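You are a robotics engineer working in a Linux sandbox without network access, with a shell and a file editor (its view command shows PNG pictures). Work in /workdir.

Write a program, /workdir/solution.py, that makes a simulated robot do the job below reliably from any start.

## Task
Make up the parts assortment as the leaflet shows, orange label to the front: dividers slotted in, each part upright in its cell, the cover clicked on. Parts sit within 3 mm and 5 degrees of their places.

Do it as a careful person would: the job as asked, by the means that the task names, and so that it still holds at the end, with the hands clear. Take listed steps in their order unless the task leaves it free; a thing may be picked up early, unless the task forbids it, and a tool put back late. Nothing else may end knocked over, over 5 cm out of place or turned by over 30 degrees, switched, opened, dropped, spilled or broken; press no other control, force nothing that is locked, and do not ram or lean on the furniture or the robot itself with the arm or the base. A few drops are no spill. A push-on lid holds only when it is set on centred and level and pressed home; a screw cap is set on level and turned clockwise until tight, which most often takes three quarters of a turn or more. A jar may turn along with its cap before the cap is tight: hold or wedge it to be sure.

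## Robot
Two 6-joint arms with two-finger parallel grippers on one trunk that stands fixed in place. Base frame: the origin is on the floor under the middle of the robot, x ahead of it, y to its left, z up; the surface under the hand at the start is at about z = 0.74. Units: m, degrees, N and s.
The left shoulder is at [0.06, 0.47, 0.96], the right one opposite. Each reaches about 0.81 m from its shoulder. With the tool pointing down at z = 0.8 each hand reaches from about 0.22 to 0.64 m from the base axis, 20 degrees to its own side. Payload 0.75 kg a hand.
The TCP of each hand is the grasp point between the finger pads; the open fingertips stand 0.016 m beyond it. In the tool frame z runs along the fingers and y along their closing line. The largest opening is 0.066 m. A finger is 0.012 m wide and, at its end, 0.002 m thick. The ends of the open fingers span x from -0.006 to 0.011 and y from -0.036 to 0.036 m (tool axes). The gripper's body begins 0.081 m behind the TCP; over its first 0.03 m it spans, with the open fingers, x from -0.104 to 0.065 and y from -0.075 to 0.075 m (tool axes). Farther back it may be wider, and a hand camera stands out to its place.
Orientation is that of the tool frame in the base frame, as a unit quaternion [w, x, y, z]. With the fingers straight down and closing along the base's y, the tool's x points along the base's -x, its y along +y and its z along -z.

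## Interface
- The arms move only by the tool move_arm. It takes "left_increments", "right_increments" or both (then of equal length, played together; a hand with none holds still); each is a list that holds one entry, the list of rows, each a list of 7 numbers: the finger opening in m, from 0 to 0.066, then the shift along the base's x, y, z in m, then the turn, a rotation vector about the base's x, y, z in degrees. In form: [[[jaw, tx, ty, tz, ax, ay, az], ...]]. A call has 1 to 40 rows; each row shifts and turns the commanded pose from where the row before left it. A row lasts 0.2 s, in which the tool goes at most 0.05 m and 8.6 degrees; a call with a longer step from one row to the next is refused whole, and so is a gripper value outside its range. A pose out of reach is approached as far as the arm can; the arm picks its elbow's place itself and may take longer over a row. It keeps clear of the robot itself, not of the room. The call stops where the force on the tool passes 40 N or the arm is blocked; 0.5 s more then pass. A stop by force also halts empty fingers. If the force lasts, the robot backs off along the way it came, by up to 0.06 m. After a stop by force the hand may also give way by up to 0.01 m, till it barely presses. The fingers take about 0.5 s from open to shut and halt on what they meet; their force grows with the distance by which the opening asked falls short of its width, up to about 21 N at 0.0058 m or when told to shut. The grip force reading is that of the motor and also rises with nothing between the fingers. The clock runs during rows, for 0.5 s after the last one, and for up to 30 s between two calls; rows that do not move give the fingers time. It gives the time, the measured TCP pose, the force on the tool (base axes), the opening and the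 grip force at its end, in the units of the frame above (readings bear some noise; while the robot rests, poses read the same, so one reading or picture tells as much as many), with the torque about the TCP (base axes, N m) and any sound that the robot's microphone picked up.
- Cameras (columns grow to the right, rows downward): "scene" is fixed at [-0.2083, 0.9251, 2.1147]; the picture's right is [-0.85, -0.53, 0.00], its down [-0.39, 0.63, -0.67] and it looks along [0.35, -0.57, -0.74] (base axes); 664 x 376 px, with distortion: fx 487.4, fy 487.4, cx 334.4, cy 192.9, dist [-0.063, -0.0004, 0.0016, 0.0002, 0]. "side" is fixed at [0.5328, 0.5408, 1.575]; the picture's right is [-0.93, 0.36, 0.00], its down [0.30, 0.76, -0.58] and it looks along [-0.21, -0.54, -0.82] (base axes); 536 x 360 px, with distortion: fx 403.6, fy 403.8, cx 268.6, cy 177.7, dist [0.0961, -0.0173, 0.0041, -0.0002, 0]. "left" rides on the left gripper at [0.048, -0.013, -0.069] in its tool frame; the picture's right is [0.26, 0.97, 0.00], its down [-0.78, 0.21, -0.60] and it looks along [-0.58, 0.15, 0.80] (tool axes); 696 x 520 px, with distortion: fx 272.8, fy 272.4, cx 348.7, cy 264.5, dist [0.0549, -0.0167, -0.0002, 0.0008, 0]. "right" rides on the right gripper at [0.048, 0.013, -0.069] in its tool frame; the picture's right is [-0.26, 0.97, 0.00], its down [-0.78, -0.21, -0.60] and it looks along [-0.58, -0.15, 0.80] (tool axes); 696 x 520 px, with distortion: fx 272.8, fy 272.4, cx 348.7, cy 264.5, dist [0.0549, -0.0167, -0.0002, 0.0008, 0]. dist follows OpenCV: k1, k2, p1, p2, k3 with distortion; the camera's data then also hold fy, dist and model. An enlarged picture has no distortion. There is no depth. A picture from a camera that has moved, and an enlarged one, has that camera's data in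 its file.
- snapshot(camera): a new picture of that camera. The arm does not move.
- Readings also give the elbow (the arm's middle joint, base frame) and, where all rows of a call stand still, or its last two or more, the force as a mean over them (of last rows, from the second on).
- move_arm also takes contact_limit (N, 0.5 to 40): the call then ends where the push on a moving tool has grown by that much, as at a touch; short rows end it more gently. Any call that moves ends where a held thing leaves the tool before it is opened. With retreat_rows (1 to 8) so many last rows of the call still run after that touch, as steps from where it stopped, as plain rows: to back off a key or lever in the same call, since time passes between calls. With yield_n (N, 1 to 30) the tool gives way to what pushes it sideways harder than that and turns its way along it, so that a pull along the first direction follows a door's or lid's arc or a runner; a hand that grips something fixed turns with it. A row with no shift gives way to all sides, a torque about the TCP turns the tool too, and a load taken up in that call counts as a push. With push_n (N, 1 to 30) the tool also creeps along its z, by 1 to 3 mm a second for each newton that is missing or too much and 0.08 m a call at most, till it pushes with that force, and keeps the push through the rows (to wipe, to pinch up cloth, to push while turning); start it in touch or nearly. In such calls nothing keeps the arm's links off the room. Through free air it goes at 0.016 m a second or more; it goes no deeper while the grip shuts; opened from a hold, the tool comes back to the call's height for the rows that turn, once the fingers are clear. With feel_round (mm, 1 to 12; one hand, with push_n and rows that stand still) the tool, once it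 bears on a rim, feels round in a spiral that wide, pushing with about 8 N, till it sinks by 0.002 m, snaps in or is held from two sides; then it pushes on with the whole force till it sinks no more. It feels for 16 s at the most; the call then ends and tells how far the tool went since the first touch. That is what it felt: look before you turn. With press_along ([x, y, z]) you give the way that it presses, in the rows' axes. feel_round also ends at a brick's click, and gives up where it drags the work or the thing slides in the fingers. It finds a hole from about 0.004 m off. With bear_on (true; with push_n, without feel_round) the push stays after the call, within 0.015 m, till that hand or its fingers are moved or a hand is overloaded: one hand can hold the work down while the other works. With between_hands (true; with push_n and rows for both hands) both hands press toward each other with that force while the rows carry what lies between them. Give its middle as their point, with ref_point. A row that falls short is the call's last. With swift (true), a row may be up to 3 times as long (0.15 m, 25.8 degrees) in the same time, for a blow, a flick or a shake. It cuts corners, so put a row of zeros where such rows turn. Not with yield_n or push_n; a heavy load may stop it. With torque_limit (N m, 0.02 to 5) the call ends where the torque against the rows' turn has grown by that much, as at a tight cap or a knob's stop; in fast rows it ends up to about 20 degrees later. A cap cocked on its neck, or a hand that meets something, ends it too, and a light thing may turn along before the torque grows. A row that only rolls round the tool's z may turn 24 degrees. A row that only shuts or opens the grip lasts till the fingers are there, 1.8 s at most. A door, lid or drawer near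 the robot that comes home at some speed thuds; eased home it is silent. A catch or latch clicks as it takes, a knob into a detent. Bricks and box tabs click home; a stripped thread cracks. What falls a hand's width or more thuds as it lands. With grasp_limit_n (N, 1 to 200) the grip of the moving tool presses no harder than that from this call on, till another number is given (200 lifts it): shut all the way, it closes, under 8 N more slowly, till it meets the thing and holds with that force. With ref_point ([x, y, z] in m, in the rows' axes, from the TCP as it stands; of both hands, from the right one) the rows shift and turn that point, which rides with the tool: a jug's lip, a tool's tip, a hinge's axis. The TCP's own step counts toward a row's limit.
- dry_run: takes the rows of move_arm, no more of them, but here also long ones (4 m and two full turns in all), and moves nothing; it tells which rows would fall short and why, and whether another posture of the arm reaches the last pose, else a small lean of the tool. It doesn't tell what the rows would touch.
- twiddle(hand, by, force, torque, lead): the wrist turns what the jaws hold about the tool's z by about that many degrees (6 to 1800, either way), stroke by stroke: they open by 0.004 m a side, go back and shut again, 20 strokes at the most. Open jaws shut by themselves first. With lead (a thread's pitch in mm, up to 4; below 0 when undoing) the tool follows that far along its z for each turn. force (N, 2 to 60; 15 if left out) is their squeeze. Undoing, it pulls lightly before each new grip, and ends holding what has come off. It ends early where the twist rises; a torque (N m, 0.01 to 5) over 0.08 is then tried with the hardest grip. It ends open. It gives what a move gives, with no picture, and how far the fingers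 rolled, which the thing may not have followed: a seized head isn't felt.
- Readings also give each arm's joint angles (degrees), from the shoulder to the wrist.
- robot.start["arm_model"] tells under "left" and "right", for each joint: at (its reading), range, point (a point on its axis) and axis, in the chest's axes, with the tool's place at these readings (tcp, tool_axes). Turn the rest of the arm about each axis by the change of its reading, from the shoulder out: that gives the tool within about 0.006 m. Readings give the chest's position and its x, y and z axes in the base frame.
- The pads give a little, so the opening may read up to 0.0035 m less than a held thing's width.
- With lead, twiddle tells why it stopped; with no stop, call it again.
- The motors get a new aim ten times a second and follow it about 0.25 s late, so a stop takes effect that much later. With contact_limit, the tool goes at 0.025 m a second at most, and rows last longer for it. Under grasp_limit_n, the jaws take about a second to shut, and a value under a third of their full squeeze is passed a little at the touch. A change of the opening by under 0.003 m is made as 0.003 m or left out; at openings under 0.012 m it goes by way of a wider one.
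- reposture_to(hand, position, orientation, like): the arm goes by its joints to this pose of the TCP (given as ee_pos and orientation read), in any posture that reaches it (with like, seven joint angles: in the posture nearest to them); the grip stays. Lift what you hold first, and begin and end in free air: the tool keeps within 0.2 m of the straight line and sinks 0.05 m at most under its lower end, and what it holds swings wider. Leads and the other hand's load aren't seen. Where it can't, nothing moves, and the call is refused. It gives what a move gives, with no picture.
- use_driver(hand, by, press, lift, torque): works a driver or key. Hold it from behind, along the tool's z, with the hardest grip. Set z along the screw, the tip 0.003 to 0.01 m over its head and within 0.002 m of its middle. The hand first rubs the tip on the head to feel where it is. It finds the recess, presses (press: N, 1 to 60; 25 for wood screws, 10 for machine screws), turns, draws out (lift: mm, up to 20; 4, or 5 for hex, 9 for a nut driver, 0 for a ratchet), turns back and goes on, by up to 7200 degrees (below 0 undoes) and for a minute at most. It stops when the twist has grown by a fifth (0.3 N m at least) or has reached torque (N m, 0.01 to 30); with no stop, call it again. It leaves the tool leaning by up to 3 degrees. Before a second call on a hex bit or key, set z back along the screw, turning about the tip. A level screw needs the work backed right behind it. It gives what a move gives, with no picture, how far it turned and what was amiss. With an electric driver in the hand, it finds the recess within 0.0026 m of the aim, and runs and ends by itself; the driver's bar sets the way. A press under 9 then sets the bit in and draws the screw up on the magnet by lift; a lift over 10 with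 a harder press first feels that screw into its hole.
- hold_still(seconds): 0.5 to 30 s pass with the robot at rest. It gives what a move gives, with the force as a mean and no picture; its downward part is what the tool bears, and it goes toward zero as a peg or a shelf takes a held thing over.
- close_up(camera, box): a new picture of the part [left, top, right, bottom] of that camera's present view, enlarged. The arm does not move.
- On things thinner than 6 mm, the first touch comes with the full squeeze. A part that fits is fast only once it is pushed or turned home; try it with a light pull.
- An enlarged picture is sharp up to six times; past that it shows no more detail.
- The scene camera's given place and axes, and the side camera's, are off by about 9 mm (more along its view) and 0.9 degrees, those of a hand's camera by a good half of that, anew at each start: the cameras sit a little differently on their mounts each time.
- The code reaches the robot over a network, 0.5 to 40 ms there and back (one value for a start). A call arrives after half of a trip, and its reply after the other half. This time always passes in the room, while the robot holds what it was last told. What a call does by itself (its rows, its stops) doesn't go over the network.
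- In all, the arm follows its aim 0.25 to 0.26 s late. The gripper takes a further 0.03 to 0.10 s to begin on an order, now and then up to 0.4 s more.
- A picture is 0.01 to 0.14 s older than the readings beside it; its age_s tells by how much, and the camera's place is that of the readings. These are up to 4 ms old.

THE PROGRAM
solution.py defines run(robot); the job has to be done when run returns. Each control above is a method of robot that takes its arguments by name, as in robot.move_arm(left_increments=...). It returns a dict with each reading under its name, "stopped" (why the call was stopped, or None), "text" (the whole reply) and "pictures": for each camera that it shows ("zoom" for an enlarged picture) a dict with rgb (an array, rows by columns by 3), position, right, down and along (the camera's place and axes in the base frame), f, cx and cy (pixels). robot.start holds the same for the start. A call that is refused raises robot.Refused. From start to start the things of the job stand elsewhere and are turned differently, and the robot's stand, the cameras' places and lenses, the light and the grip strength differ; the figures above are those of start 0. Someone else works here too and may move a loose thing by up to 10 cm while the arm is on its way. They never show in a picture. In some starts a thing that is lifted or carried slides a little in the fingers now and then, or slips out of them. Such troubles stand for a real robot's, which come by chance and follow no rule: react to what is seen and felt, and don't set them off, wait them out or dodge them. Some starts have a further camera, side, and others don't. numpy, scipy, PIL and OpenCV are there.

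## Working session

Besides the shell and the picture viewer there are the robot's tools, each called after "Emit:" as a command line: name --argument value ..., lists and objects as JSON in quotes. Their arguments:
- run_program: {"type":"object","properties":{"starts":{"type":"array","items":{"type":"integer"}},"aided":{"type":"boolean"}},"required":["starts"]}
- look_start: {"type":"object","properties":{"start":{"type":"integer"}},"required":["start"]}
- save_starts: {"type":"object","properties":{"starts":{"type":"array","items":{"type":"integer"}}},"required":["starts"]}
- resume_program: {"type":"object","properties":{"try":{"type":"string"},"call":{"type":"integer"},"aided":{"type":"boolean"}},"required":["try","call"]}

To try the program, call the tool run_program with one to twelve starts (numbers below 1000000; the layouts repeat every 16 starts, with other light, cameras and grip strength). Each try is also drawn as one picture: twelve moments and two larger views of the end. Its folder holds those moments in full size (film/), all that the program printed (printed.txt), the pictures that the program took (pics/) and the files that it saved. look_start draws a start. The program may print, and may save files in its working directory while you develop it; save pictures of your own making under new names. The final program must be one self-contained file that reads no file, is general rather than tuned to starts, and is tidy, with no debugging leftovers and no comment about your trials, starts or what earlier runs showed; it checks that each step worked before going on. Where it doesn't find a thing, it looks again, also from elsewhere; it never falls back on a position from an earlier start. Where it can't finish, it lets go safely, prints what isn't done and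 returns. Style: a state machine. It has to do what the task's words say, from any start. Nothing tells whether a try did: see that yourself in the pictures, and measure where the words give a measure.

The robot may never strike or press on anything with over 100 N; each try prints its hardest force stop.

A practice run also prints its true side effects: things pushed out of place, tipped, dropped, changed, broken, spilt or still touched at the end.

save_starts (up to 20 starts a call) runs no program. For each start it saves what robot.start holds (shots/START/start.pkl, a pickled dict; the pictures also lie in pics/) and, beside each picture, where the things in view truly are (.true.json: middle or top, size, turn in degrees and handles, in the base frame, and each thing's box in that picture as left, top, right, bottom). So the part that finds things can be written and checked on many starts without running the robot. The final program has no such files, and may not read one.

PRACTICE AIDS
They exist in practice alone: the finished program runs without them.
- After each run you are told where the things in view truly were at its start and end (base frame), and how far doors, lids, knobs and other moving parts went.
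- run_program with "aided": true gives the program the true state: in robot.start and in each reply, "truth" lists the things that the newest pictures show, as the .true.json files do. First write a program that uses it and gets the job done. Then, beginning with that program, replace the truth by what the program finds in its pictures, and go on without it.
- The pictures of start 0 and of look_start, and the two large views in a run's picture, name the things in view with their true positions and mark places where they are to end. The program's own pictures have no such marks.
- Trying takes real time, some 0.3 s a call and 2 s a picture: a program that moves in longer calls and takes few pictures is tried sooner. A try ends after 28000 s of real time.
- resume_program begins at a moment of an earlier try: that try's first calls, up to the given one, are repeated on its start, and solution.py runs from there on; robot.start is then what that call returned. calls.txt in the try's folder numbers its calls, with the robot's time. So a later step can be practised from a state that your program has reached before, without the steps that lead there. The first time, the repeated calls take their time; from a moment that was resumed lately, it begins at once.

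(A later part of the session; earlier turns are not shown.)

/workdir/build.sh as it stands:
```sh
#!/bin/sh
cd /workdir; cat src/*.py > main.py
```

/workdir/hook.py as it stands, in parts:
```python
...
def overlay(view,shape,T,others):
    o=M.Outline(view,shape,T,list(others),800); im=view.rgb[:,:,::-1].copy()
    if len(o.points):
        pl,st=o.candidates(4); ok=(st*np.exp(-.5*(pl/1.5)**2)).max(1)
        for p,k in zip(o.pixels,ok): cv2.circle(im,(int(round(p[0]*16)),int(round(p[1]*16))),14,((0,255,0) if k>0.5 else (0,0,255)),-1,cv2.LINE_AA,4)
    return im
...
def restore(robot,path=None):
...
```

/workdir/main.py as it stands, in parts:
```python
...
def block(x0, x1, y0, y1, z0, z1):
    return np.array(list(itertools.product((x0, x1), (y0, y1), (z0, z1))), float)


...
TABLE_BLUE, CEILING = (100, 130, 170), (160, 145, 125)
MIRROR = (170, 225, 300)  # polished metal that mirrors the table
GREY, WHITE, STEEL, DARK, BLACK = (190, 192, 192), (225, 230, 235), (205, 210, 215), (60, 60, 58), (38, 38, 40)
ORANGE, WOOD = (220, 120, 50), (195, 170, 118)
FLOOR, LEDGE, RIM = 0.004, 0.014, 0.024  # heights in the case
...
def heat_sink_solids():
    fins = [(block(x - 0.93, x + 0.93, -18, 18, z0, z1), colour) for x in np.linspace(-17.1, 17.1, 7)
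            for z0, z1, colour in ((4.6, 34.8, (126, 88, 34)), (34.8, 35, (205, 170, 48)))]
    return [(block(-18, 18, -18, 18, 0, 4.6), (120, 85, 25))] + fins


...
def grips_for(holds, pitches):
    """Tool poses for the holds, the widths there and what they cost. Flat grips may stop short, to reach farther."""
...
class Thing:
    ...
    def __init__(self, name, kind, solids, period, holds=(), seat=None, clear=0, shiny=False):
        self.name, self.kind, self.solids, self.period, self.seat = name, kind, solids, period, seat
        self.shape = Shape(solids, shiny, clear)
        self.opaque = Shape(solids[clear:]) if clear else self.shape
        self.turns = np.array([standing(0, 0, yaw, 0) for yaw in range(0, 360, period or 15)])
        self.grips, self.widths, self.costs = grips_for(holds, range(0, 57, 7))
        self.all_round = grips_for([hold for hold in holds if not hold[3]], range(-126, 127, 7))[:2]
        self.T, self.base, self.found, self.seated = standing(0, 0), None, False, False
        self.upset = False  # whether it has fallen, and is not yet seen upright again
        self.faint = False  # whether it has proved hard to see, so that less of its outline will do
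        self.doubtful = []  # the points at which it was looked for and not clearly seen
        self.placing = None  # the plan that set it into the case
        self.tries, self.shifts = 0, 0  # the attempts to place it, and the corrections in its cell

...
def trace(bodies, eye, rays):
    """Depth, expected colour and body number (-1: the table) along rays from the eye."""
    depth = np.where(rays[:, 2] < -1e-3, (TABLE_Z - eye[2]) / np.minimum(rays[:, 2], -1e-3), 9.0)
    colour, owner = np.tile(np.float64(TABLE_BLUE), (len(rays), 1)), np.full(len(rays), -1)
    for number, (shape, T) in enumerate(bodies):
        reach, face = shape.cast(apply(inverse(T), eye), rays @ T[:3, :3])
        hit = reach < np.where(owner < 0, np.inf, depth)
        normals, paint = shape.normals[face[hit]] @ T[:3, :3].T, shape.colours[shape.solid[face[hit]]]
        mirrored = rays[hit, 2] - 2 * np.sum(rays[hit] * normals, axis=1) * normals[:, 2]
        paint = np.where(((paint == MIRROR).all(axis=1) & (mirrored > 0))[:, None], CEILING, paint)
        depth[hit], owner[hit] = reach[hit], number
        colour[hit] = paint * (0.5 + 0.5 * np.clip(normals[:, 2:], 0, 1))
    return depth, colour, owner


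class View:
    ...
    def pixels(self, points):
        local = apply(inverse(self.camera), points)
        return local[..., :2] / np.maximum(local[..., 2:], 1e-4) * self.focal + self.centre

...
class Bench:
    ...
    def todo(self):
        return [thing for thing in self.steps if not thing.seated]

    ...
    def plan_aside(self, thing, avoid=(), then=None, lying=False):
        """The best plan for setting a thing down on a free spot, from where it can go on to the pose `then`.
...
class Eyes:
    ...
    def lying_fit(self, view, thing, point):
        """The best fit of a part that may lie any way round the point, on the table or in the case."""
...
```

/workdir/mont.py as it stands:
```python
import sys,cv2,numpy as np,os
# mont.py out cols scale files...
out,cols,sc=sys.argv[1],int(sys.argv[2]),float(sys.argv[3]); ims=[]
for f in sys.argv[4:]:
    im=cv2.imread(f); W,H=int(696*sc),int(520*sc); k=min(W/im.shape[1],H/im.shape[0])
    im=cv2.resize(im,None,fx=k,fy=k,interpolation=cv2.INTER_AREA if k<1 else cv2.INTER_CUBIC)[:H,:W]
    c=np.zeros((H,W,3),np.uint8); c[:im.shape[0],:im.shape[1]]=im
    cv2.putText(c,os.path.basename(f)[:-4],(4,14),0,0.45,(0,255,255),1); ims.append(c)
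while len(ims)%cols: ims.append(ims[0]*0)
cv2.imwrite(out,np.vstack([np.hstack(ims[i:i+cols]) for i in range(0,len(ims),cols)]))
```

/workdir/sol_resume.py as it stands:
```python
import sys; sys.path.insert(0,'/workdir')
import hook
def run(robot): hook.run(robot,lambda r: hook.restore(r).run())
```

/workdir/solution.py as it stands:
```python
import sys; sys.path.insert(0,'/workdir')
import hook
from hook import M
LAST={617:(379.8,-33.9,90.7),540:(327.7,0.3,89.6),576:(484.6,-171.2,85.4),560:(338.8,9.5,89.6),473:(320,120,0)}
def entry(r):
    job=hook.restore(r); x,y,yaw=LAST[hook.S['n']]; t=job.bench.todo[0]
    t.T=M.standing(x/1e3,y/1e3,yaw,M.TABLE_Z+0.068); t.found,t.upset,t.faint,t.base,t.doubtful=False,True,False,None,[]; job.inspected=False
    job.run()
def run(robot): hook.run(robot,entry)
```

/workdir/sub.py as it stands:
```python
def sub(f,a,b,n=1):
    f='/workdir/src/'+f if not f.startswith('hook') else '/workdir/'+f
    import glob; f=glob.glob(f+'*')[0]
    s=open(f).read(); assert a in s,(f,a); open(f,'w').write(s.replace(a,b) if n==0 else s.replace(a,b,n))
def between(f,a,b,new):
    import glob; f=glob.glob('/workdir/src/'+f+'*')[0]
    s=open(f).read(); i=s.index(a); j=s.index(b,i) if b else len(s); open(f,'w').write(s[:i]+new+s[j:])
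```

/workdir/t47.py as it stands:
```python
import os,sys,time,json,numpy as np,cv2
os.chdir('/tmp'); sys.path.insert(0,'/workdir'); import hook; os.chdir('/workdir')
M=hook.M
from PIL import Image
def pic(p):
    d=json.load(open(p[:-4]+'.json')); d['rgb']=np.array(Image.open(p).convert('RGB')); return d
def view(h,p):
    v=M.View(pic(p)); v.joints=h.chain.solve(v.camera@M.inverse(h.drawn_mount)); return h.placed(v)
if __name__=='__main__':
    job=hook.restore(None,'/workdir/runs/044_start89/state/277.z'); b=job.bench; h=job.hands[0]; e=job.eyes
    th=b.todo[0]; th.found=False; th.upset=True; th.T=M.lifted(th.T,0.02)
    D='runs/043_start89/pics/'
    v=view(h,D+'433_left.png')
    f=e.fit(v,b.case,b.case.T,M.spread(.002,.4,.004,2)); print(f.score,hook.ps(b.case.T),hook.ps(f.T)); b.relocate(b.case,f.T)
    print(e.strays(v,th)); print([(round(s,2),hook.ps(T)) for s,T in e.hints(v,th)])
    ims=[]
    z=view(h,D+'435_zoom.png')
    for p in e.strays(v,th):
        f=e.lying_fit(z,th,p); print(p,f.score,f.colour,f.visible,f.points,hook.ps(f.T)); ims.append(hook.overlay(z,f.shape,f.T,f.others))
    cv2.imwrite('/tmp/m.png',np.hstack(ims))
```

```bash
cd /workdir && grep -vE "settle|relax|jaw|trim|   line|over " runs/046_start1/log.txt | sed -E 's/ d \[.*//' | grep -vE "find_dropped_cover|measure case" | cut -c1-150 | head -70; grep VERDICT runs/046_start1/log.txt
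```

```text
 search 617 t472
 carry 630 t489
 inspect 638 t497
   fit 641 measure yellow transformer e0.79 c0.80 v1.00 n310 OK (384.8 -45.9 3.0 y-91.4 t0.2)
  CHECK yellow transformer True [ 1.   1.2 -1.5 -0.2 -0.2 -3.2]
   fit 644 measure red spool e0.86 c0.87 v1.00 n302 OK (382.6 13.3 4.7 y1.8 t0.6)
  CHECK red spool False [-0.   4.7  0.6  0.1 -0.8  0. ]
ADJUST 644 t505 red spool right pitch 8 cost 3.1 (382.6 13.3 4.7 y1.8 t0.6) -> (382.6 8.6 4.1 y1.8 t0.3)
   fit 647 measure red spool e0.85 c0.80 v1.00 n274 OK (382.4 13.3 4.9 y1.9 t0.8)
 release 658 t516
   fit 663 measure red spool e0.85 c0.83 v1.00 n299 OK (383.3 11.0 4.3 y1.8 t0.8)
  CHECK red spool False [ 1.   2.2  0.2  0.5 -0.5 -0. ]
ADJUST 663 t520 red spool right pitch 8 cost 3.1 (383.3 11.0 4.3 y1.8 t0.8) -> (382.2 8.8 4.1 y1.8 t0.4)
   fit 666 measure red spool e0.86 c0.80 v1.00 n271 OK (383.4 10.6 4.4 y1.9 t0.9)
 release 674 t528
   fit 679 measure red spool e0.86 c0.81 v1.00 n294 OK (381.0 7.4 5.0 y1.8 t0.7)
  CHECK red spool False [-1.7 -1.3  0.5  0.4 -0.6 -0. ]
ADJUST 679 t533 red spool left pitch 14 cost 3.4 (381.0 7.4 5.0 y1.8 t0.7) -> (382.7 8.7 4.5 y1.8 t0.3)
   fit 683 measure red spool e0.76 c0.76 v0.97 n270 OK (380.9 6.0 4.1 y1.7 t0.4)
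 release 688 t543
   fit 693 measure red spool e0.81 c0.88 v1.00 n283 OK (384.3 6.5 4.1 y1.7 t0.5)
  CHECK red spool True [ 1.9 -0.8 -0.2 -0.7 -0.5 -0. ]
   fit 696 measure silver capacitor e0.65 c0.83 v1.00 n301 OK (380.2 62.1 2.2 y-88.1 t0.4)
  CHECK silver capacitor True [ 0.3 -0.1 -2.1  0.2 -0.2  0.1]
   fit 699 measure pink capacitor e0.85 c0.78 v1.00 n301 OK (334.0 -50.8 4.0 y91.0 t0.3)
  CHECK pink capacitor True [ 0.3 -1.  -0.2 -0.2 -0.5 -0.7]
   fit 702 measure copper choke e0.73 c0.71 v1.00 n506 OK (331.5 4.5 4.6 y-58.3 t0.2)
  CHECK copper choke True [ 0.2 -0.8  0.2 -0.1 -0.1  0. ]
   fit 705 measure green lamp e0.50 c0.73 v1.00 n333 OK (328.9 60.8 4.8 y-28.3 t0.6)
  CHECK green lamp True [-0.1  0.3  0.1  0.5 -0.2  0. ]
   fit 708 measure gold heat sink e0.83 c0.66 v1.00 n996 OK (277.2 58.4 4.6 y-88.3 t0.2)
  CHECK gold heat sink True [-1.  -0.2 -1.  -0.1 -0.1 -0.1]
   fit 711 measure cream rheostat e0.73 c0.73 v1.00 n218 OK (279.0 3.5 5.2 y-13.3 t0.3)
  CHECK cream rheostat True [-1.4  0.3  0.3 -0.4 -0.4 -0.1]
   fit 714 measure black knob e0.67 c0.82 v1.00 n279 OK (284.1 -51.4 4.5 y-88.3 t0.2)
  CHECK black knob True [ 1.   0.3  0.1 -0.3 -0.3 -0.1]
 inspect 714 t571
   fit 717 measure yellow transformer e0.81 c0.64 v1.00 n303 OK (385.9 -47.8 2.4 y-91.0 t0.3)
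  CHECK yellow transformer True [ 1.1  0.  -1.4  0.2 -0.1 -2.8]
   fit 720 measure red spool e0.82 c0.87 v1.00 n281 OK (384.1 6.3 4.2 y1.7 t0.7)
  CHECK red spool True [ 1.8 -0.7  0.1 -0.7 -0.7  0. ]
   fit 723 measure silver capacitor e0.66 c0.83 v1.00 n301 OK (380.3 62.1 1.9 y-88.2 t0.3)
  CHECK silver capacitor True [ 0.4 -0.1 -2.3  0.1 -0.2  0.1]
   fit 726 measure pink capacitor e0.84 c0.77 v1.00 n298 OK (334.0 -50.7 3.9 y91.2 t0.2)
  CHECK pink capacitor True [ 0.2 -1.  -0.3 -0.1 -0.5 -0.5]
   fit 729 measure copper choke e0.73 c0.71 v1.00 n504 OK (331.6 4.8 5.1 y-58.2 t0.1)
  CHECK copper choke True [ 0.  -0.6  0.2 -0.1 -0.1  0. ]
   fit 732 measure green lamp e0.49 c0.72 v1.00 n323 OK (328.6 60.7 4.7 y-28.2 t0.6)
  CHECK green lamp True [-0.3  0.1  0.1  0.6 -0.3  0. ]
   fit 735 measure gold heat sink e0.83 c0.67 v1.00 n996 OK (277.2 58.4 4.5 y-88.3 t0.2)
  CHECK gold heat sink True [-0.8 -0.2 -1.2 -0.1 -0.2 -0.1]
   fit 738 measure cream rheostat e0.73 c0.73 v1.00 n219 OK (279.2 3.7 5.3 y-13.4 t0.4)
  CHECK cream rheostat True [-1.3  0.3  0.3 -0.5 -0.5 -0.1]
   fit 741 measure black knob e0.68 c0.83 v1.00 n255 OK (284.1 -51.7 4.3 y-88.3 t0.2)
  CHECK black knob True [ 1.1  0.4  0.2 -0.3 -0.2 -0.1]
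 carry 751 t611
 insert 754 t617
   fit 758 side_view case e0.54 c0.51 v0.44 n407 OK (327.2 6.6 2.3 y-88.3 t0.2)
   fit 768 side_view case e0.53 c0.48 v0.44 n399 OK (328.2 5.8 1.5 y-88.5 t0.5)
   !! 773 None ['heard: snap']  [-5.  -9.3 20.9]
 release 773 t646
 finish 778 t650
END 780 calls 90 fits 654s real 33s cpu None
VERDICT PASS 16 case [0.333, 0.006, 0.752] -88.0 long:0.5 long:1.0 short:0.5 short:0.5 silver:1.6 red:1.1 yellow:1.2 green:1.5 copper:0.0 pink:0.9 gol
ERR [('long', -0.5, 0.1), ('long', -0.5, 0.9), ('short', 0.0, 0.5), ('short', -0.0, 0.5), ('silver', -1.0, 1.3), ('red', 1.0, 0.2), ('yellow', 0.1, 1.
VERDICT PASS 16 case [0.333, 0.006, 0.752] -88.0 long:0.5 long:1.0 short:0.5 short:0.5 silver:1.6 red:1.1 yellow:1.2 green:1.5 copper:0.0 pink:0.9 gold:1.4 cream:2.2 fluted:1.3 clear:0.0
```

Emit:
resume_program --try "045_start2" --call 540 --aided true

```text
start 2: the program ran to its end; ended at 966 s after 138 calls; force stops 0; side effects: none; picture: runs/047_start2/film.png
truly, at the start (base frame, m): grey assortment case middle [0.361, -0.029, 0.752], turned 115.0 degrees; long white divider middle [0.269, -0.294, 0.754], turned -95.0 degrees; long white divider middle [0.302, -0.297, 0.754], turned -95.0 degrees; short orange divider middle [0.335, -0.299, 0.754], turned -95.0 degrees; short orange divider middle [0.367, -0.302, 0.754], turned -95.0 degrees; silver capacitor middle [0.48, 0.301, 0.763], turned 156.0 degrees; red wire spool middle [0.572, -0.032, 0.758], turned 74.0 degrees; yellow transformer middle [0.267, 0.154, 0.759], turned -143.0 degrees; green pilot lamp middle [0.625, 0.244, 0.761], turned -10.0 degrees; copper choke middle [0.457, 0.147, 0.758], turned -130.0 degrees; pink capacitor middle [0.503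, 0.229, 0.761], turned 27.0 degrees; gold heat sink middle [0.359, 0.156, 0.757], turned -141.0 degrees; cream rheostat middle [0.256, 0.297, 0.763], turned -168.0 degrees; fluted black knob middle [0.642, 0.346, 0.757], turned 173.0 degrees; clear cover middle [0.489, -0.305, 0.775], turned -85.0 degrees; divider stand middle [0.318, -0.298, 0.745], turned -95.0 degrees
truly, at the end (base frame, m): grey assortment case middle [0.338, -0.001, 0.752], turned -91.0 degrees; long white divider middle [0.364, -0.001, 0.754], turned -91.0 degrees; long white divider middle [0.313, -0.001, 0.754], turned -91.0 degrees; short orange divider middle [0.338, -0.029, 0.754], turned 179.0 degrees; short orange divider middle [0.339, 0.027, 0.754], turned 179.0 degrees; silver capacitor middle [0.388, 0.054, 0.767], turned 88.0 degrees; red wire spool middle [0.39, -0.001, 0.762], turned -180.0 degrees; yellow transformer middle [0.388, -0.056, 0.763], turned -90.0 degrees; green pilot lamp middle [0.339, 0.055, 0.765], turned -41.0 degrees; copper choke middle [0.338, -0.001, 0.762], turned -131.0 degrees; pink capacitor middle [0.339, -0.057, 0.765], turned 90.0 degrees; gold heat sink middle [0.287, 0.055, 0.761], turned -91.0 degrees; cream rheostat middle [0.288, 0.0, 0.767], turned -137.0 degrees; fluted black knob middle [0.286, -0.057, 0.761], turned -170.0 degrees; clear cover middle [0.338, -0.001, 0.788], turned -90.0 degrees; divider stand middle [0.315, -0.298, 0.745], turned -96.0 degrees
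The assortment is made up.
```

Emit:
resume_program --try "045_start9" --call 560 --aided true

```text
start 9: the program ran to its end; ended at 982 s after 130 calls; force stops 0; side effects: none; picture: runs/048_start9/film.png
truly, at the start (base frame, m): grey assortment case middle [0.536, -0.085, 0.752], turned 104.0 degrees; long white divider middle [0.323, -0.349, 0.754], turned -63.0 degrees; long white divider middle [0.353, -0.334, 0.754], turned -63.0 degrees; short orange divider middle [0.382, -0.319, 0.754], turned -63.0 degrees; short orange divider middle [0.412, -0.304, 0.754], turned -63.0 degrees; silver capacitor middle [0.398, 0.136, 0.763], turned -128.0 degrees; red wire spool middle [0.331, 0.163, 0.758], turned -117.0 degrees; yellow transformer middle [0.541, 0.393, 0.759], turned 138.0 degrees; green pilot lamp middle [0.59, 0.236, 0.761], turned -65.0 degrees; copper choke middle [0.594, 0.168, 0.758], turned 55.0 degrees; pink capacitor middle [0.54, 0.07, 0.761], turned 9.0 degrees; gold heat sink middle [0.305, 0.093, 0.757], turned 100.0 degrees; cream rheostat middle [0.468, 0.347, 0.763], turned -23.0 degrees; fluted black knob middle [0.423, 0.226, 0.757], turned 36.0 degrees; clear cover middle [0.562, -0.33, 0.775], turned -89.0 degrees; divider stand middle [0.368, -0.326, 0.745], turned -63.0 degrees
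truly, at the end (base frame, m): grey assortment case middle [0.338, 0.009, 0.752], turned -90.0 degrees; long white divider middle [0.364, 0.009, 0.754], turned -90.0 degrees; long white divider middle [0.313, 0.009, 0.754], turned -90.0 degrees; short orange divider middle [0.338, -0.018, 0.754], turned -180.0 degrees; short orange divider middle [0.339, 0.037, 0.754], turned 180.0 degrees; silver capacitor middle [0.389, 0.064, 0.767], turned -89.0 degrees; red wire spool middle [0.388, 0.01, 0.762], turned -118.0 degrees; yellow transformer middle [0.39, -0.045, 0.763], turned 90.0 degrees; green pilot lamp middle [0.338, 0.065, 0.765], turned -69.0 degrees; copper choke middle [0.338, 0.01, 0.762], turned 54.0 degrees; pink capacitor middle [0.338, -0.047, 0.765], turned -91.0 degrees; gold heat sink middle [0.286, 0.064, 0.761], turned -90.0 degrees; cream rheostat middle [0.286, 0.01, 0.767], turned -52.0 degrees; fluted black knob middle [0.287, -0.047, 0.761], turned 22.0 degrees; clear cover middle [0.338, 0.009, 0.788], turned -90.0 degrees; divider stand middle [0.365, -0.328, 0.745], turned -63.0 degrees
The assortment is made up.
```

```bash
cd /workdir && grep -h VERDICT runs/047_start2/log.txt runs/048_start9/log.txt; for r in 047_start2 048_start9; do grep -E "PICK|search|!!|BAD|ADJ" runs/$r/log.txt | grep -v find_dropped | cut -c1-140; done
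```

```text
VERDICT PASS 16 case [0.338, -0.001, 0.752] -91.0 long:0.7 long:0.7 short:0.7 short:0.7 silver:2.1 red:1.3 yellow:0.9 green:1.0 copper:0.0 pink:2.2 gold:1.0 cream:1.0 fluted:1.9 clear:0.0
VERDICT PASS 16 case [0.338, 0.009, 0.752] -90.0 long:0.5 long:0.5 short:0.5 short:1.1 silver:0.0 red:1.4 yellow:1.4 green:1.0 copper:1.0 pink:1.0 gold:1.0 cream:1.4 fluted:1.0 clear:0.0
 search 540 t357
PICK 542 t363 cover right pitch 16 cost 0.1 (365.5 -42.7 31.9 y90.6 t15.7) -> (512.0 -460.0 0.0 y0.0 t0.0)
ADJUST 589 t417 black knob left pitch 14 cost 1.6 (277.2 -56.8 4.4 y14.3 t0.1) -> (280.7 -60.0 4.9 y14.3 t0.2)
PICK 640 t471 cover right pitch 0 cost 0.0 (514.4 -460.3 0.3 y-0.1 t0.2) -> (332.2 -3.2 14.0 y89.2 t0.2)
   !! 668 None ['heard: snap']  [-5.3 -9.  19.3]
 search 560 t378
PICK 562 t383 cover right pitch 18 cost 0.1 (351.7 -6.7 30.3 y87.5 t15.4) -> (568.0 -200.0 0.0 y30.0 t0.0)
ADJUST 605 t430 black knob left pitch 8 cost 1.0 (286.0 -49.6 4.5 y-15.7 t0.2) -> (288.6 -51.5 5.5 y-15.8 t0.4)
PICK 652 t478 cover right pitch 7 cost 0.1 (569.6 -196.5 -0.0 y29.9 t0.3) -> (341.7 6.7 13.4 y89.4 t0.3)
   !! 680 None ['heard: snap']  [-2.7 -4.2 15.3]
```

Emit:
resume_program --try "045_start0" --call 473 --aided true

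```text
start 0: the program ran to its end; ended at 1115 s after 17 calls; force stops 0; side effects: none; picture: runs/049_start0/film.png
truly, at the start (base frame, m): grey assortment case middle [0.47, -0.013, 0.752], turned -99.0 degrees; long white divider middle [0.288, -0.311, 0.754], turned -78.0 degrees; long white divider middle [0.32, -0.305, 0.754], turned -78.0 degrees; short orange divider middle [0.352, -0.298, 0.754], turned -78.0 degrees; short orange divider middle [0.385, -0.291, 0.754], turned -78.0 degrees; silver capacitor middle [0.556, 0.236, 0.763], turned -10.0 degrees; red wire spool middle [0.304, 0.202, 0.758], turned -180.0 degrees; yellow transformer middle [0.317, -0.09, 0.759], turned 137.0 degrees; green pilot lamp middle [0.659, 0.236, 0.761], turned -3.0 degrees; copper choke middle [0.336, -0.175, 0.758], turned -39.0 degrees; pink capacitor middle [0.456, 0.279, 0.761], turned 85.0 degrees; gold heat sink middle [0.387, 0.206, 0.757], turned 107.0 degrees; cream rheostat middle [0.618, -0.088, 0.763], turned -10.0 degrees; fluted black knob middle [0.385, 0.133, 0.757], turned 127.0 degrees; clear cover middle [0.559, -0.349, 0.775], turned -92.0 degrees; divider stand middle [0.336, -0.301, 0.745], turned -78.0 degrees
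truly, at the end (base frame, m): grey assortment case middle [0.347, -0.006, 0.752], turned -91.0 degrees; long white divider middle [0.372, -0.006, 0.754], turned -91.0 degrees; long white divider middle [0.321, -0.006, 0.754], turned -91.0 degrees; short orange divider middle [0.347, -0.034, 0.754], turned 179.0 degrees; short orange divider middle [0.347, 0.022, 0.754], turned 180.0 degrees; silver capacitor middle [0.399, 0.049, 0.767], turned -91.0 degrees; red wire spool middle [0.398, -0.007, 0.762], turned -134.0 degrees; yellow transformer middle [0.397, -0.062, 0.763], turned 88.0 degrees; green pilot lamp middle [0.346, 0.048, 0.765], turned -128.0 degrees; copper choke middle [0.346, -0.006, 0.762], turned -52.0 degrees; pink capacitor middle [0.346, -0.061, 0.765], turned 90.0 degrees; gold heat sink middle [0.301, 0.139, 0.757], turned 88.0 degrees; cream rheostat middle [0.618, -0.088, 0.763], turned -10.0 degrees; fluted black knob middle [0.385, 0.133, 0.757], turned 127.0 degrees; clear cover middle [0.559, -0.349, 0.775], turned -92.0 degrees; divider stand middle [0.337, -0.301, 0.745], turned -79.0 degrees
Stopped because the gold heat sink could not be brought to its place.
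Not done: gold heat sink, cream rheostat, black knob, cover
```

```bash
cd /workdir && cut -c1-170 runs/049_start0/log.txt | head -40
```

```text
 search 473 t470
   LYING 478 gold heat sink [304. 144. 768.] e0.94 c0.29 v1.00 (305.9 140.7 32.0 y-43.4 t177.8) 72s
 search 478 t550
   LYING 482 gold heat sink [296. 144. 768.] e0.97 c0.33 v1.00 (305.6 140.8 32.9 y-141.2 t179.5) 71s
 search 482 t644
   fit 484 measure gold heat sink e0.74 c0.25 v1.00 n177 OK (305.7 141.0 33.1 y24.3 t179.4) d [ 0.05  0.16  0.23  0.42  0.64 -0.31]
 search 484 t661
   fit 486 measure gold heat sink e0.74 c0.24 v1.00 n180 OK (305.4 141.1 33.3 y28.2 t179.3) d [-0.25  0.13  0.16  0.1   0.04  0.05]
 give_up 486 t663
END 487 calls 362 fits 665s real 146s cpu the gold heat sink could not be brought to its place
VERDICT FAIL 16 case [0.347, -0.006, 0.752] -91.0 long:0.7 long:0.7 short:0.7 short:0.7 silver:0.9 red:0.1 yellow:0.1 green:2.2 copper:1.0 pink:0.0 BAD gold:89.2/-1/-4/t1
ERR [('long', -0.5, 0.4), ('long', -0.5, -0.4), ('short', 0.5, -0.5), ('short', -0.5, 0.5), ('silver', 0.0, 0.9), ('red', 0.0, -0.1), ('yellow', -0.0, -0.1), ('green', -2
```

```bash
cd /workdir && cat > e.py <<'EOF'
from sub import *
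sub('20','''        self.all_round = grips_for([hold for hold in holds if not hold[3]], range(-126, 127, 7))[:2]
''','''        square = [hold for hold in holds if not hold[3]]
        by_the_foot = grips_for([((0, 0, 10), *hold[1:]) for hold in square], range(126, 235, 7))
        self.all_round = [np.concatenate(pair) for pair in zip(grips_for(square, range(-126, 127, 7)), by_the_foot)][:2]
''')
EOF
python3 e.py; sh build.sh; ls runs/049_start0/state; cat > t50.py <<'EOF'
from t47 import *
job=hook.restore(None,'/workdir/runs/049_start0/state/482.z'); b=job.bench; th=b.todo[0]
t=time.time(); p=b.plan_aside(th); print(p and p.cost,time.time()-t)
t=time.time(); p=b.plan_aside(th,lying=True); print(p and (p.cost,p.hand.side,hook.ps(p.goal),hook.ps(th.T@p.grip),hook.ps(p.goal@p.grip)),time.time()-t)
EOF
python3 t50.py
```

```text
473.z
478.z
482.z
484.z
486.z
None 0.8862013816833496
(np.float64(4.60571383645626), 'left', '(400.8 255.2 18.0 y150.0 t90.0)', '(305.8 147.5 27.8 y90.3 t140.2)', '(398.2 250.7 24.7 y-120.0 t130.0)') 2.906766891479492
```

```bash
cd /workdir && echo "049_start0 478" > RESUME && cp sol_resume.py solution.py && tail -12 runs/049_start0/calls.txt | head -5
```

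```text
479 1074.3 s move_arm
480 1074.3 s snapshot
481 1076.8 s move_arm
482 1076.8 s close_up
483 1108.5 s move_arm
```

Emit:
resume_program --try "049_start0" --call 478 --aided true

```text
start 0: the program ran to its end; ended at 1698 s after 375 calls; force stops 0; side effects: none; picture: runs/050_start0/film.png
truly, at the start (base frame, m): grey assortment case middle [0.47, -0.013, 0.752], turned -99.0 degrees; long white divider middle [0.288, -0.311, 0.754], turned -78.0 degrees; long white divider middle [0.32, -0.305, 0.754], turned -78.0 degrees; short orange divider middle [0.352, -0.298, 0.754], turned -78.0 degrees; short orange divider middle [0.385, -0.291, 0.754], turned -78.0 degrees; silver capacitor middle [0.556, 0.236, 0.763], turned -10.0 degrees; red wire spool middle [0.304, 0.202, 0.758], turned -180.0 degrees; yellow transformer middle [0.317, -0.09, 0.759], turned 137.0 degrees; green pilot lamp middle [0.659, 0.236, 0.761], turned -3.0 degrees; copper choke middle [0.336, -0.175, 0.758], turned -39.0 degrees; pink capacitor middle [0.456, 0.279, 0.761], turned 85.0 degrees; gold heat sink middle [0.387, 0.206, 0.757], turned 107.0 degrees; cream rheostat middle [0.618, -0.088, 0.763], turned -10.0 degrees; fluted black knob middle [0.385, 0.133, 0.757], turned 127.0 degrees; clear cover middle [0.559, -0.349, 0.775], turned -92.0 degrees; divider stand middle [0.336, -0.301, 0.745], turned -78.0 degrees
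truly, at the end (base frame, m): grey assortment case middle [0.347, -0.005, 0.752], turned -91.0 degrees; long white divider middle [0.372, -0.006, 0.754], turned -91.0 degrees; long white divider middle [0.321, -0.005, 0.754], turned -91.0 degrees; short orange divider middle [0.347, -0.033, 0.754], turned 179.0 degrees; short orange divider middle [0.347, 0.022, 0.754], turned 180.0 degrees; silver capacitor middle [0.399, 0.049, 0.767], turned -91.0 degrees; red wire spool middle [0.398, -0.006, 0.762], turned -134.0 degrees; yellow transformer middle [0.397, -0.062, 0.763], turned 88.0 degrees; green pilot lamp middle [0.347, 0.049, 0.765], turned -128.0 degrees; copper choke middle [0.346, -0.005, 0.762], turned -52.0 degrees; pink capacitor middle [0.346, -0.06, 0.765], turned 90.0 degrees; gold heat sink middle [0.295, 0.05, 0.762], turned 89.0 degrees; cream rheostat middle [0.296, -0.005, 0.767], turned 95.0 degrees; fluted black knob middle [0.295, -0.06, 0.761], turned 112.0 degrees; clear cover middle [0.347, -0.005, 0.788], turned -91.0 degrees; divider stand middle [0.337, -0.301, 0.745], turned -79.0 degrees
The gold heat sink left the fingers and is looked for.
The gold heat sink left the fingers and is looked for.
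The cover left the fingers and is looked for.
The assortment is made up.
```

```bash
cd /workdir && grep -E "PICK|search|!!|BAD|ADJ|LYING|lost|VERDICT|load" runs/050_start0/log.txt | grep -v find_dropped | sed -E 's/ d \[.*//' | cut -c1-150 | head -70
```

```text
PICK 478 t15 gold heat sink left pitch 41 cost 5.2 (305.9 140.7 32.0 y-43.4 t177.8) -> (400.8 255.2 18.0 y-30.0 t90.0)
   fit 487 load gold heat sink e0.84 c0.03 v1.00 n150 OK (302.6 146.1 65.5 y-129.3 t178.2)
   fit 487 load gold heat sink e0.86 c0.03 v1.00 n146 OK (302.6 146.1 65.5 y-128.0 t178.2)
   !! 488 stopped in row 4 (left hand): the held thing left the tool; the commanded pose is now the measured one []  [-0.6  1.6 -1.1]
 lost 488 t37
 search 491 t41
   LYING 495 gold heat sink [296. 144. 768.] e0.93 c0.26 v1.00 (294.5 133.7 33.2 y75.9 t178.4) 73s
PICK 495 t127 gold heat sink left pitch 39 cost 4.5 (294.5 133.7 33.2 y75.9 t178.4) -> (400.8 255.2 18.0 y-30.0 t90.0)
   fit 504 load gold heat sink e0.91 c0.04 v1.00 n102 OK (294.8 138.5 70.1 y-102.7 t178.7)
   fit 504 load gold heat sink e0.91 c0.04 v1.00 n102 OK (294.8 138.5 70.2 y-127.5 t178.4)
   !! 505 stopped in row 5 (left hand): the held thing left the tool; the commanded pose is now the measured one []  [ 2.5 -0.2 -0.3]
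 lost 505 t165
 search 508 t169
   LYING 512 gold heat sink [296. 140. 768.] e0.92 c0.25 v1.00 (296.5 130.9 31.1 y-128.9 t174.4) 72s
PICK 512 t254 gold heat sink left pitch 45 cost 10.0 (296.5 130.9 31.1 y-128.9 t174.4) -> (383.3 224.8 18.0 y150.0 t90.0)
   fit 514 measure gold heat sink e0.64 c0.03 v1.00 n156 BAD (295.4 136.1 33.8 y132.7 t178.1)
 search 514 t279
   LYING 518 gold heat sink [288. 136. 768.] e0.88 c0.30 v1.00 (296.5 131.1 31.2 y-125.5 t176.0) 73s
PICK 518 t366 gold heat sink left pitch 43 cost 7.0 (296.5 131.1 31.2 y-125.5 t176.0) -> (400.8 255.2 18.0 y-30.0 t90.0)
   !! 526 stopped in row 4 (left hand): the held thing left the tool; the commanded pose is now the measured one []  [ 0.2 -0.9  0.7]
 search 529 t400
   fit 531 measure gold heat sink e0.39 c0.12 v1.00 n131 BAD (288.5 121.3 31.8 y125.4 t176.5)
   LYING 534 gold heat sink [252. 136. 768.] e0.74 c0.57 v1.00 (260.5 134.1 -0.3 y67.6 t0.1) 72s
PICK 534 t481 gold heat sink left pitch 0 cost 1.4 (260.5 134.1 -0.3 y67.6 t0.1) -> (300.4 52.2 3.9 y90.0 t0.1)
   fit 545 load gold heat sink e0.67 c0.40 v1.00 n1059 OK (261.5 137.4 38.1 y66.9 t0.2)
   fit 545 load gold heat sink e0.67 c0.40 v1.00 n1065 OK (261.5 137.4 38.1 y66.9 t0.2)
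   fit 547 load gold heat sink e0.70 c0.49 v1.00 n1064 OK (297.3 53.1 52.2 y89.9 t0.5)
   fit 547 load gold heat sink e0.70 c0.49 v1.00 n1067 OK (297.3 53.1 52.2 y89.9 t0.5)
   fit 553 load gold heat sink e0.74 c0.43 v1.00 n1059 OK (300.5 53.5 6.0 y90.0 t0.5)
   fit 553 load gold heat sink e0.74 c0.43 v1.00 n1061 OK (300.5 53.5 6.0 y90.0 t0.5)
PICK 558 t542 cream rheostat right pitch 28 cost 6.3 (622.8 -81.9 1.5 y-1.5 t0.0) -> (300.1 -2.6 4.3 y104.9 t0.1)
   fit 571 load cream rheostat e0.64 c0.68 v1.00 n212 OK (626.8 -82.2 35.1 y-0.7 t0.7)
   fit 571 load cream rheostat e0.63 c0.68 v1.00 n216 OK (626.9 -82.2 35.0 y-0.5 t0.7)
   fit 573 load cream rheostat e0.60 c0.79 v1.00 n218 OK (302.8 -1.7 61.7 y105.5 t1.0)
   fit 573 load cream rheostat e0.54 c0.78 v1.00 n214 OK (302.7 -1.8 61.6 y104.2 t0.7)
   fit 577 load cream rheostat e0.58 c0.40 v1.00 n199 OK (302.1 -1.3 11.4 y103.9 t0.5)
   fit 577 load cream rheostat e0.62 c0.40 v0.99 n202 OK (302.3 -1.2 11.3 y104.5 t0.3)
PICK 588 t606 black knob left pitch 7 cost 1.2 (390.6 136.1 -2.4 y0.6 t0.7) -> (300.7 -58.0 4.0 y-0.1 t0.2)
   fit 591 measure black knob e0.02 c0.06 v1.00 n283 BAD (382.0 132.0 -0.1 y0.6 t0.0)
 search 591 t616
PICK 594 t619 black knob left pitch 7 cost 1.2 (451.6 213.5 -0.6 y0.6 t0.2) -> (300.7 -58.0 4.0 y-15.1 t0.2)
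   fit 603 load black knob e0.61 c0.43 v1.00 n281 OK (452.1 213.9 38.3 y0.6 t0.3)
   fit 603 load black knob e0.61 c0.43 v1.00 n282 OK (452.1 213.9 38.4 y1.0 t0.3)
   fit 605 load black knob e0.55 c0.42 v0.99 n282 OK (299.5 -58.3 58.1 y-15.1 t0.8)
   fit 605 load black knob e0.56 c0.42 v1.00 n282 OK (299.5 -58.3 58.1 y-15.8 t0.8)
   fit 609 load black knob e0.54 c0.55 v0.99 n280 OK (301.2 -60.0 3.8 y-14.8 t0.1)
   fit 609 load black knob e0.52 c0.55 v0.99 n302 OK (301.2 -60.0 3.8 y-11.7 t0.1)
ADJUST 636 t669 gold heat sink left pitch 0 cost 3.5 (295.5 51.9 4.3 y90.2 t0.4) -> (300.1 52.3 4.5 y90.1 t0.2)
ADJUST 659 t688 gold heat sink left pitch 0 cost 3.3 (304.2 52.8 4.1 y89.9 t0.2) -> (300.6 52.2 4.1 y89.9 t0.1)
ADJUST 702 t732 gold heat sink left pitch 0 cost 3.3 (294.9 51.6 4.3 y89.7 t0.4) -> (300.1 52.5 4.2 y89.9 t0.1)
ADJUST 721 t749 gold heat sink left pitch 0 cost 3.2 (305.8 50.9 4.0 y89.8 t0.2) -> (300.5 52.2 3.8 y89.9 t0.1)
PICK 769 t800 cover right pitch 0 cost 0.2 (567.2 -343.3 1.0 y89.0 t0.3) -> (351.3 -3.2 12.9 y90.0 t0.1)
   fit 781 load cover e0.84 c0.89 v0.40 n249 OK (565.8 -345.0 37.0 y88.8 t0.2)
   fit 781 load cover e0.85 c0.89 v0.40 n249 OK (565.8 -345.0 36.9 y88.8 t0.2)
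   !! 782 stopped in row 7 (right hand): the held thing left the tool; the commanded pose is now the measured one []  [-0.7 -0.6  0. ]
 lost 782 t813
 search 785 t814
PICK 814 t850 cover right pitch 2 cost 0.2 (538.9 -255.7 -1.9 y86.9 t2.3) -> (351.7 -3.3 14.8 y89.9 t0.2)
   fit 825 load cover e0.80 c0.89 v0.39 n255 OK (534.9 -252.9 37.9 y87.6 t0.8)
   fit 825 load cover e0.81 c0.89 v0.38 n253 OK (534.9 -252.9 37.8 y87.6 t0.7)
   fit 827 load cover e0.84 c0.64 v0.36 n257 OK (349.9 -9.5 62.2 y89.8 t3.2)
   fit 827 load cover e0.82 c0.65 v0.36 n261 OK (349.8 -9.9 62.3 y89.8 t3.5)
   fit 833 load cover e0.69 c0.58 v0.96 n366 OK (352.3 -2.3 34.1 y89.6 t0.5)
   fit 833 load cover e0.72 c0.59 v0.96 n364 OK (353.5 1.7 31.1 y90.1 t2.0)
   fit 840 load cover e0.76 c0.60 v0.95 n367 OK (351.9 -2.0 13.8 y90.0 t0.1)
   fit 840 load cover e0.75 c0.60 v0.95 n363 OK (351.8 -1.7 13.6 y90.1 t0.3)
   !! 843 None ['heard: snap']  [ 0.3  1.3 19.7]
VERDICT FAIL 16 case [0.347, -0.005, 0.752] -91.0 long:0.7 long:0.7 short:0.7 short:0.7 silver:0.1 red:0.1 yellow:1.1 green:1.4 copper:1.0 pink:0.0 BA
```

```bash
cd /workdir && grep VERDICT runs/050_start0/log.txt; grep -E "gold" runs/050_start0/log.txt | sed -n '/ADJUST 636/,$p' | cut -c1-150 | head -50; python3 mont.py /tmp/m.png 3 0.7 runs/050_start0/dbg/534_lying.jpg $(ls runs/050_start0/dbg/*gold.jpg | sed -n '12p;16p;20p;24p;$p')
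```

```text
VERDICT FAIL 16 case [0.347, -0.005, 0.752] -91.0 long:0.7 long:0.7 short:0.7 short:0.7 silver:0.1 red:0.1 yellow:1.1 green:1.4 copper:1.0 pink:0.0 BAD gold:2.2/0/0/t90 cream:0.9 fluted:0.9 clear:0.0
ADJUST 636 t669 gold heat sink left pitch 0 cost 3.5 (295.5 51.9 4.3 y90.2 t0.4) -> (300.1 52.3 4.5 y90.1 t0.2)
   fit 639 measure gold heat sink e0.74 c0.64 v1.00 n1044 OK (300.5 53.5 4.0 y90.0 t0.2) d [ 4.18  0.77  0.11 -0.03  0.11 -0.05]
   fit 659 measure gold heat sink e0.72 c0.63 v1.00 n1026 OK (304.2 52.8 4.1 y89.9 t0.2) d [-0.51 -0.17 -0.07  0.15 -0.11  0.04]
  CHECK gold heat sink False [ 3.7  0.6  0.   0.1  0.  -0. ]
ADJUST 659 t688 gold heat sink left pitch 0 cost 3.3 (304.2 52.8 4.1 y89.9 t0.2) -> (300.6 52.2 4.1 y89.9 t0.1)
   fit 662 measure gold heat sink e0.73 c0.68 v1.00 n1044 OK (305.0 54.4 4.0 y89.9 t0.0) d [-0.12  1.11  0.31  0.07  0.09 -0.21]
   fit 675 measure gold heat sink e0.72 c0.63 v1.00 n1022 OK (300.4 51.5 4.5 y89.7 t0.3) d [ 0.17 -1.91 -0.09  0.12 -0.11  0.01]
  CHECK gold heat sink True [ 0.  -0.8  0.2  0.2 -0.  -0.2]
   fit 702 measure gold heat sink e0.74 c0.60 v0.96 n928 OK (294.9 51.6 4.3 y89.7 t0.4) d [-5.27 -0.14 -0.13  0.09 -0.09 -0.03]
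  CHECK gold heat sink False [-5.2 -0.9  0.1  0.3 -0.1 -0.2]
ADJUST 702 t732 gold heat sink left pitch 0 cost 3.3 (294.9 51.6 4.3 y89.7 t0.4) -> (300.1 52.5 4.2 y89.9 t0.1)
   fit 705 measure gold heat sink e0.74 c0.64 v1.00 n1082 OK (301.4 53.0 4.1 y89.6 t0.2) d [ 5.85  0.86  0.22 -0.1   0.08 -0.18]
   fit 721 measure gold heat sink e0.73 c0.63 v1.00 n1023 OK (305.8 50.9 4.0 y89.8 t0.2) d [-0.52 -2.06 -0.    0.18 -0.09 -0.  ]
  CHECK gold heat sink False [ 5.3 -1.2  0.2  0.1 -0.  -0.2]
ADJUST 721 t749 gold heat sink left pitch 0 cost 3.2 (305.8 50.9 4.0 y89.8 t0.2) -> (300.5 52.2 3.8 y89.9 t0.1)
   fit 724 measure gold heat sink e0.72 c0.67 v1.00 n1062 OK (306.6 52.5 4.4 y89.6 t0.1) d [ 0.11  0.92  0.22  0.07  0.05 -0.32]
   fit 736 measure gold heat sink e0.71 c0.63 v1.00 n1024 OK (299.7 52.2 4.2 y90.0 t0.3) d [-0.69 -1.33 -0.1   0.15 -0.12  0.36]
  CHECK gold heat sink True [-0.6 -0.4  0.1  0.2 -0.1  0. ]
   fit 763 measure gold heat sink e0.71 c0.64 v1.00 n1018 OK (299.9 51.9 4.4 y90.0 t0.4) d [ 0.18 -0.13 -0.09  0.05 -0.12  0.03]
  CHECK gold heat sink True [-0.4 -0.5  0.   0.3 -0.2  0.1]
   fit 808 measure gold heat sink e0.78 c0.68 v1.00 n996 OK (300.1 52.4 4.2 y89.8 t0.0) d [-0.06  1.44  0.01 -0.34  0.09 -0.31]
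  CHECK gold heat sink True [-0.4  0.9  0.1 -0.1 -0.1 -0.2]
VERDICT FAIL 16 case [0.347, -0.005, 0.752] -91.0 long:0.7 long:0.7 short:0.7 short:0.7 silver:0.1 red:0.1 yellow:1.1 green:1.4 copper:1.0 pink:0.0 BA
ERR [('long', -0.5, -0.6), ('long', -0.5, -0.4), ('short', 0.5, -0.5), ('short', -0.5, -0.5), ('silver', 0.0, -0.1), ('red', 0.0, -0.1), ('yellow', -0
```

View /tmp/m.png

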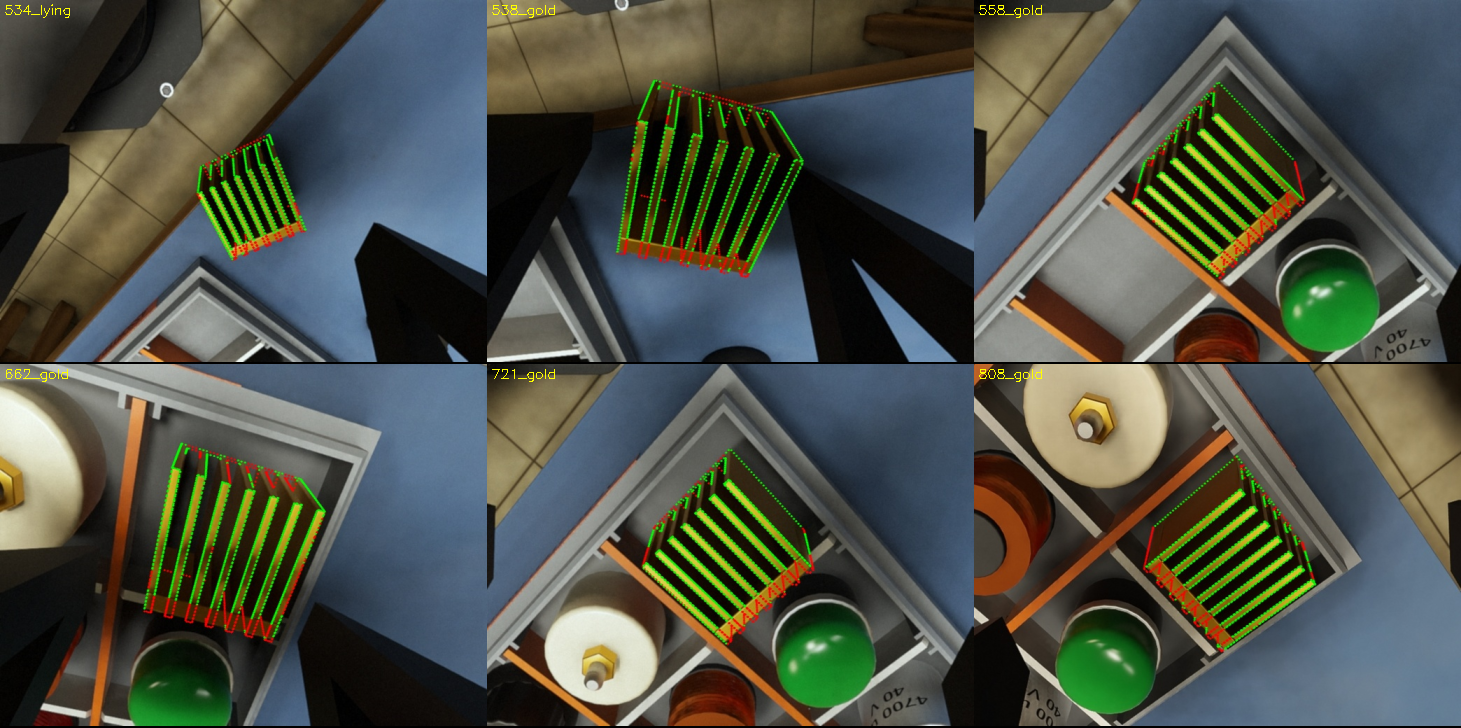

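```bash
cd /workdir && cat > e.py <<'EOF'
from sub import *
sub('20','''MIRROR = (170, 225, 300)  # polished metal that mirrors the table
''','''MIRROR = (170, 225, 300)  # polished metal that mirrors the table
GOLD, GLEAM = (126, 88, 34), (205, 170, 48)  # gold gleams where it faces up
''')
sub('20','''((4.6, 34.8, (126, 88, 34)), (34.8, 35, (205, 170, 48)))]
    return [(block(-18, 18, -18, 18, 0, 4.6), (120, 85, 25))] + fins''','''((4.6, 34.8, GOLD), (34.8, 35, GLEAM))]
    return [(block(-18, 18, -18, 18, 0, 4.4), GOLD), (block(-18, 18, -18, 18, 4.4, 4.6), (120, 85, 25))] + fins''')
sub('30','''        depth[hit], owner[hit] = reach[hit], number
''','''        paint = np.where(((paint == GOLD).all(axis=1) & (normals[:, 2] > 0.8))[:, None], GLEAM, paint)
        depth[hit], owner[hit] = reach[hit], number
''')
EOF
cp main.py main_v5b.py; python3 e.py; sh build.sh; ls runs/050_start0/pics | grep png | sed 's/.png//' | head -40 | tr '\n' ' '; ls runs/050_start0/state | head -12 | tr '\n' ' '
```

```text
533_zoom 535_zoom 537_zoom 542_zoom 548_left 550_zoom 553_zoom 555_zoom 560_zoom 566_left 568_zoom 570_zoom 573_left 575_zoom 577_zoom 579_zoom 588_zoom 589_left 591_zoom 594_zoom 596_zoom 603_zoom 605_zoom 606_left 610_left 611_zoom 615_left 616_zoom 619_zoom 621_zoom 629_zoom 631_zoom 632_right 634_right 635_zoom 646_right 647_zoom 650_zoom 652_left 653_zoom 478.z 495.z 512.z 514.z 518.z 529.z 534.z 555.z 558.z 585.z 588.z 591.z 
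```

```bash
cd /workdir && cat > t51.py <<'EOF'
from t47 import *
import glob,pickle
job=hook.restore(None,'/workdir/runs/050_start0/state/534.z'); b=job.bench; th=b.todo[0]; h=job.hands[0]; e=job.eyes
th.found=False; th.upset=True
zs=sorted(glob.glob('runs/050_start0/pics/*_zoom.png'))
for p,pt in [(z,None) for z in zs[:14]]:
    v=view(h,p); px=v.pixels(np.array([[.252,.136,.768],[.296,.14,.768]])); print(p[-12:],px.round().tolist(),v.eye.round(3),round(v.focal[0]))
EOF
python3 t51.py
```

```text
533_zoom.png [[215.0, 150.0], [330.0, 264.0]] [0.25 0.19 0.95] 593
535_zoom.png [[631.0, 306.0], [397.0, 279.0]] [0.32 0.16 0.88] 662
537_zoom.png [[595.0, 287.0], [394.0, 262.0]] [0.31 0.16 0.85] 412
542_zoom.png [[504.0, 307.0], [357.0, 289.0]] [0.31 0.16 0.88] 408
550_zoom.png [[235.0, 176.0], [345.0, 283.0]] [0.24 0.19 0.95] 600
553_zoom.png [[569.0, 315.0], [332.0, 314.0]] [0.3  0.15 0.89] 657
555_zoom.png [[543.0, 292.0], [341.0, 287.0]] [0.3  0.16 0.84] 387
560_zoom.png [[471.0, 319.0], [323.0, 319.0]] [0.31 0.16 0.88] 412
568_zoom.png [[245.0, 164.0], [357.0, 273.0]] [0.24 0.18 0.95] 599
570_zoom.png [[592.0, 298.0], [351.0, 330.0]] [0.3  0.16 0.89] 719
575_zoom.png [[271.0, 181.0], [382.0, 285.0]] [0.24 0.18 0.94] 587
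577_zoom.png [[589.0, 290.0], [351.0, 323.0]] [0.31 0.15 0.89] 684
579_zoom.png [[539.0, 278.0], [330.0, 298.0]] [0.32 0.15 0.86] 487
588_zoom.png [[192.0, 122.0], [370.0, 265.0]] [0.23 0.18 0.95] 987
```

```bash
cd /workdir && cat > t51.py <<'EOF'
from t47 import *
import glob,pickle
job=hook.restore(None,'/workdir/runs/050_start0/state/534.z'); b=job.bench; th=b.todo[0]; h=job.hands[0]; e=job.eyes
th.found=False; th.upset=True
f0=e.fit; R=[]
def fit(*a,**k):
    f=f0(*a,**k); R.append(f); return f
e.fit=fit; ims=[]
for p,pt in [('591',(.252,.136,.768)),('533',(.304,.144,.768))]:
    v=view(h,f'runs/050_start0/pics/{p}_zoom.png'); R.clear(); t=time.time()
    f=e.lying_fit(v,th,np.array(pt)); print(p,'best e%.2f c%.2f'%(f.score,f.colour),hook.ps(f.T),len(R),'%.0fs'%(time.time()-t)); ims.append(hook.overlay(v,f.shape,f.T,f.others))
    for f in sorted(R,key=lambda f:-f.score*f.colour**.5)[:6]: print('   e%.2f c%.2f n%d'%(f.score,f.colour,f.points),hook.ps(f.T))
cv2.imwrite('/tmp/m.png',np.hstack(ims))
EOF
python3 t51.py
```

```text
591 best e0.87 c0.61 (276.4 127.1 16.1 y-113.0 t91.0) 30 10s
   e0.87 c0.61 n1004 (276.4 127.1 16.1 y-113.0 t91.0)
   e0.85 c0.61 n1023 (276.4 127.1 16.1 y-113.1 t90.9)
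   e0.89 c0.50 n177 (244.0 140.9 16.3 y-23.4 t89.4)
   e0.88 c0.50 n166 (244.0 140.8 16.2 y-22.6 t89.4)
   e0.86 c0.50 n158 (244.0 140.9 16.3 y-23.1 t89.4)
   e0.73 c0.57 n978 (260.5 134.0 -0.2 y67.7 t0.1)
533 best e0.00 c0.00 (307.1 141.5 0.0 y0.0 t0.0) 180 3s
   e0.00 c0.00 n0 (307.1 141.5 0.0 y0.0 t0.0)
   e0.00 c0.00 n0 (307.1 141.5 0.0 y30.0 t0.0)
   e0.00 c0.00 n0 (307.1 141.5 0.0 y60.0 t0.0)
   e0.00 c0.00 n0 (307.1 141.5 0.0 y90.0 t0.0)
   e0.00 c0.00 n0 (307.1 141.5 0.0 y120.0 t0.0)
   e0.00 c0.00 n0 (307.1 141.5 0.0 y150.0 t0.0)
```

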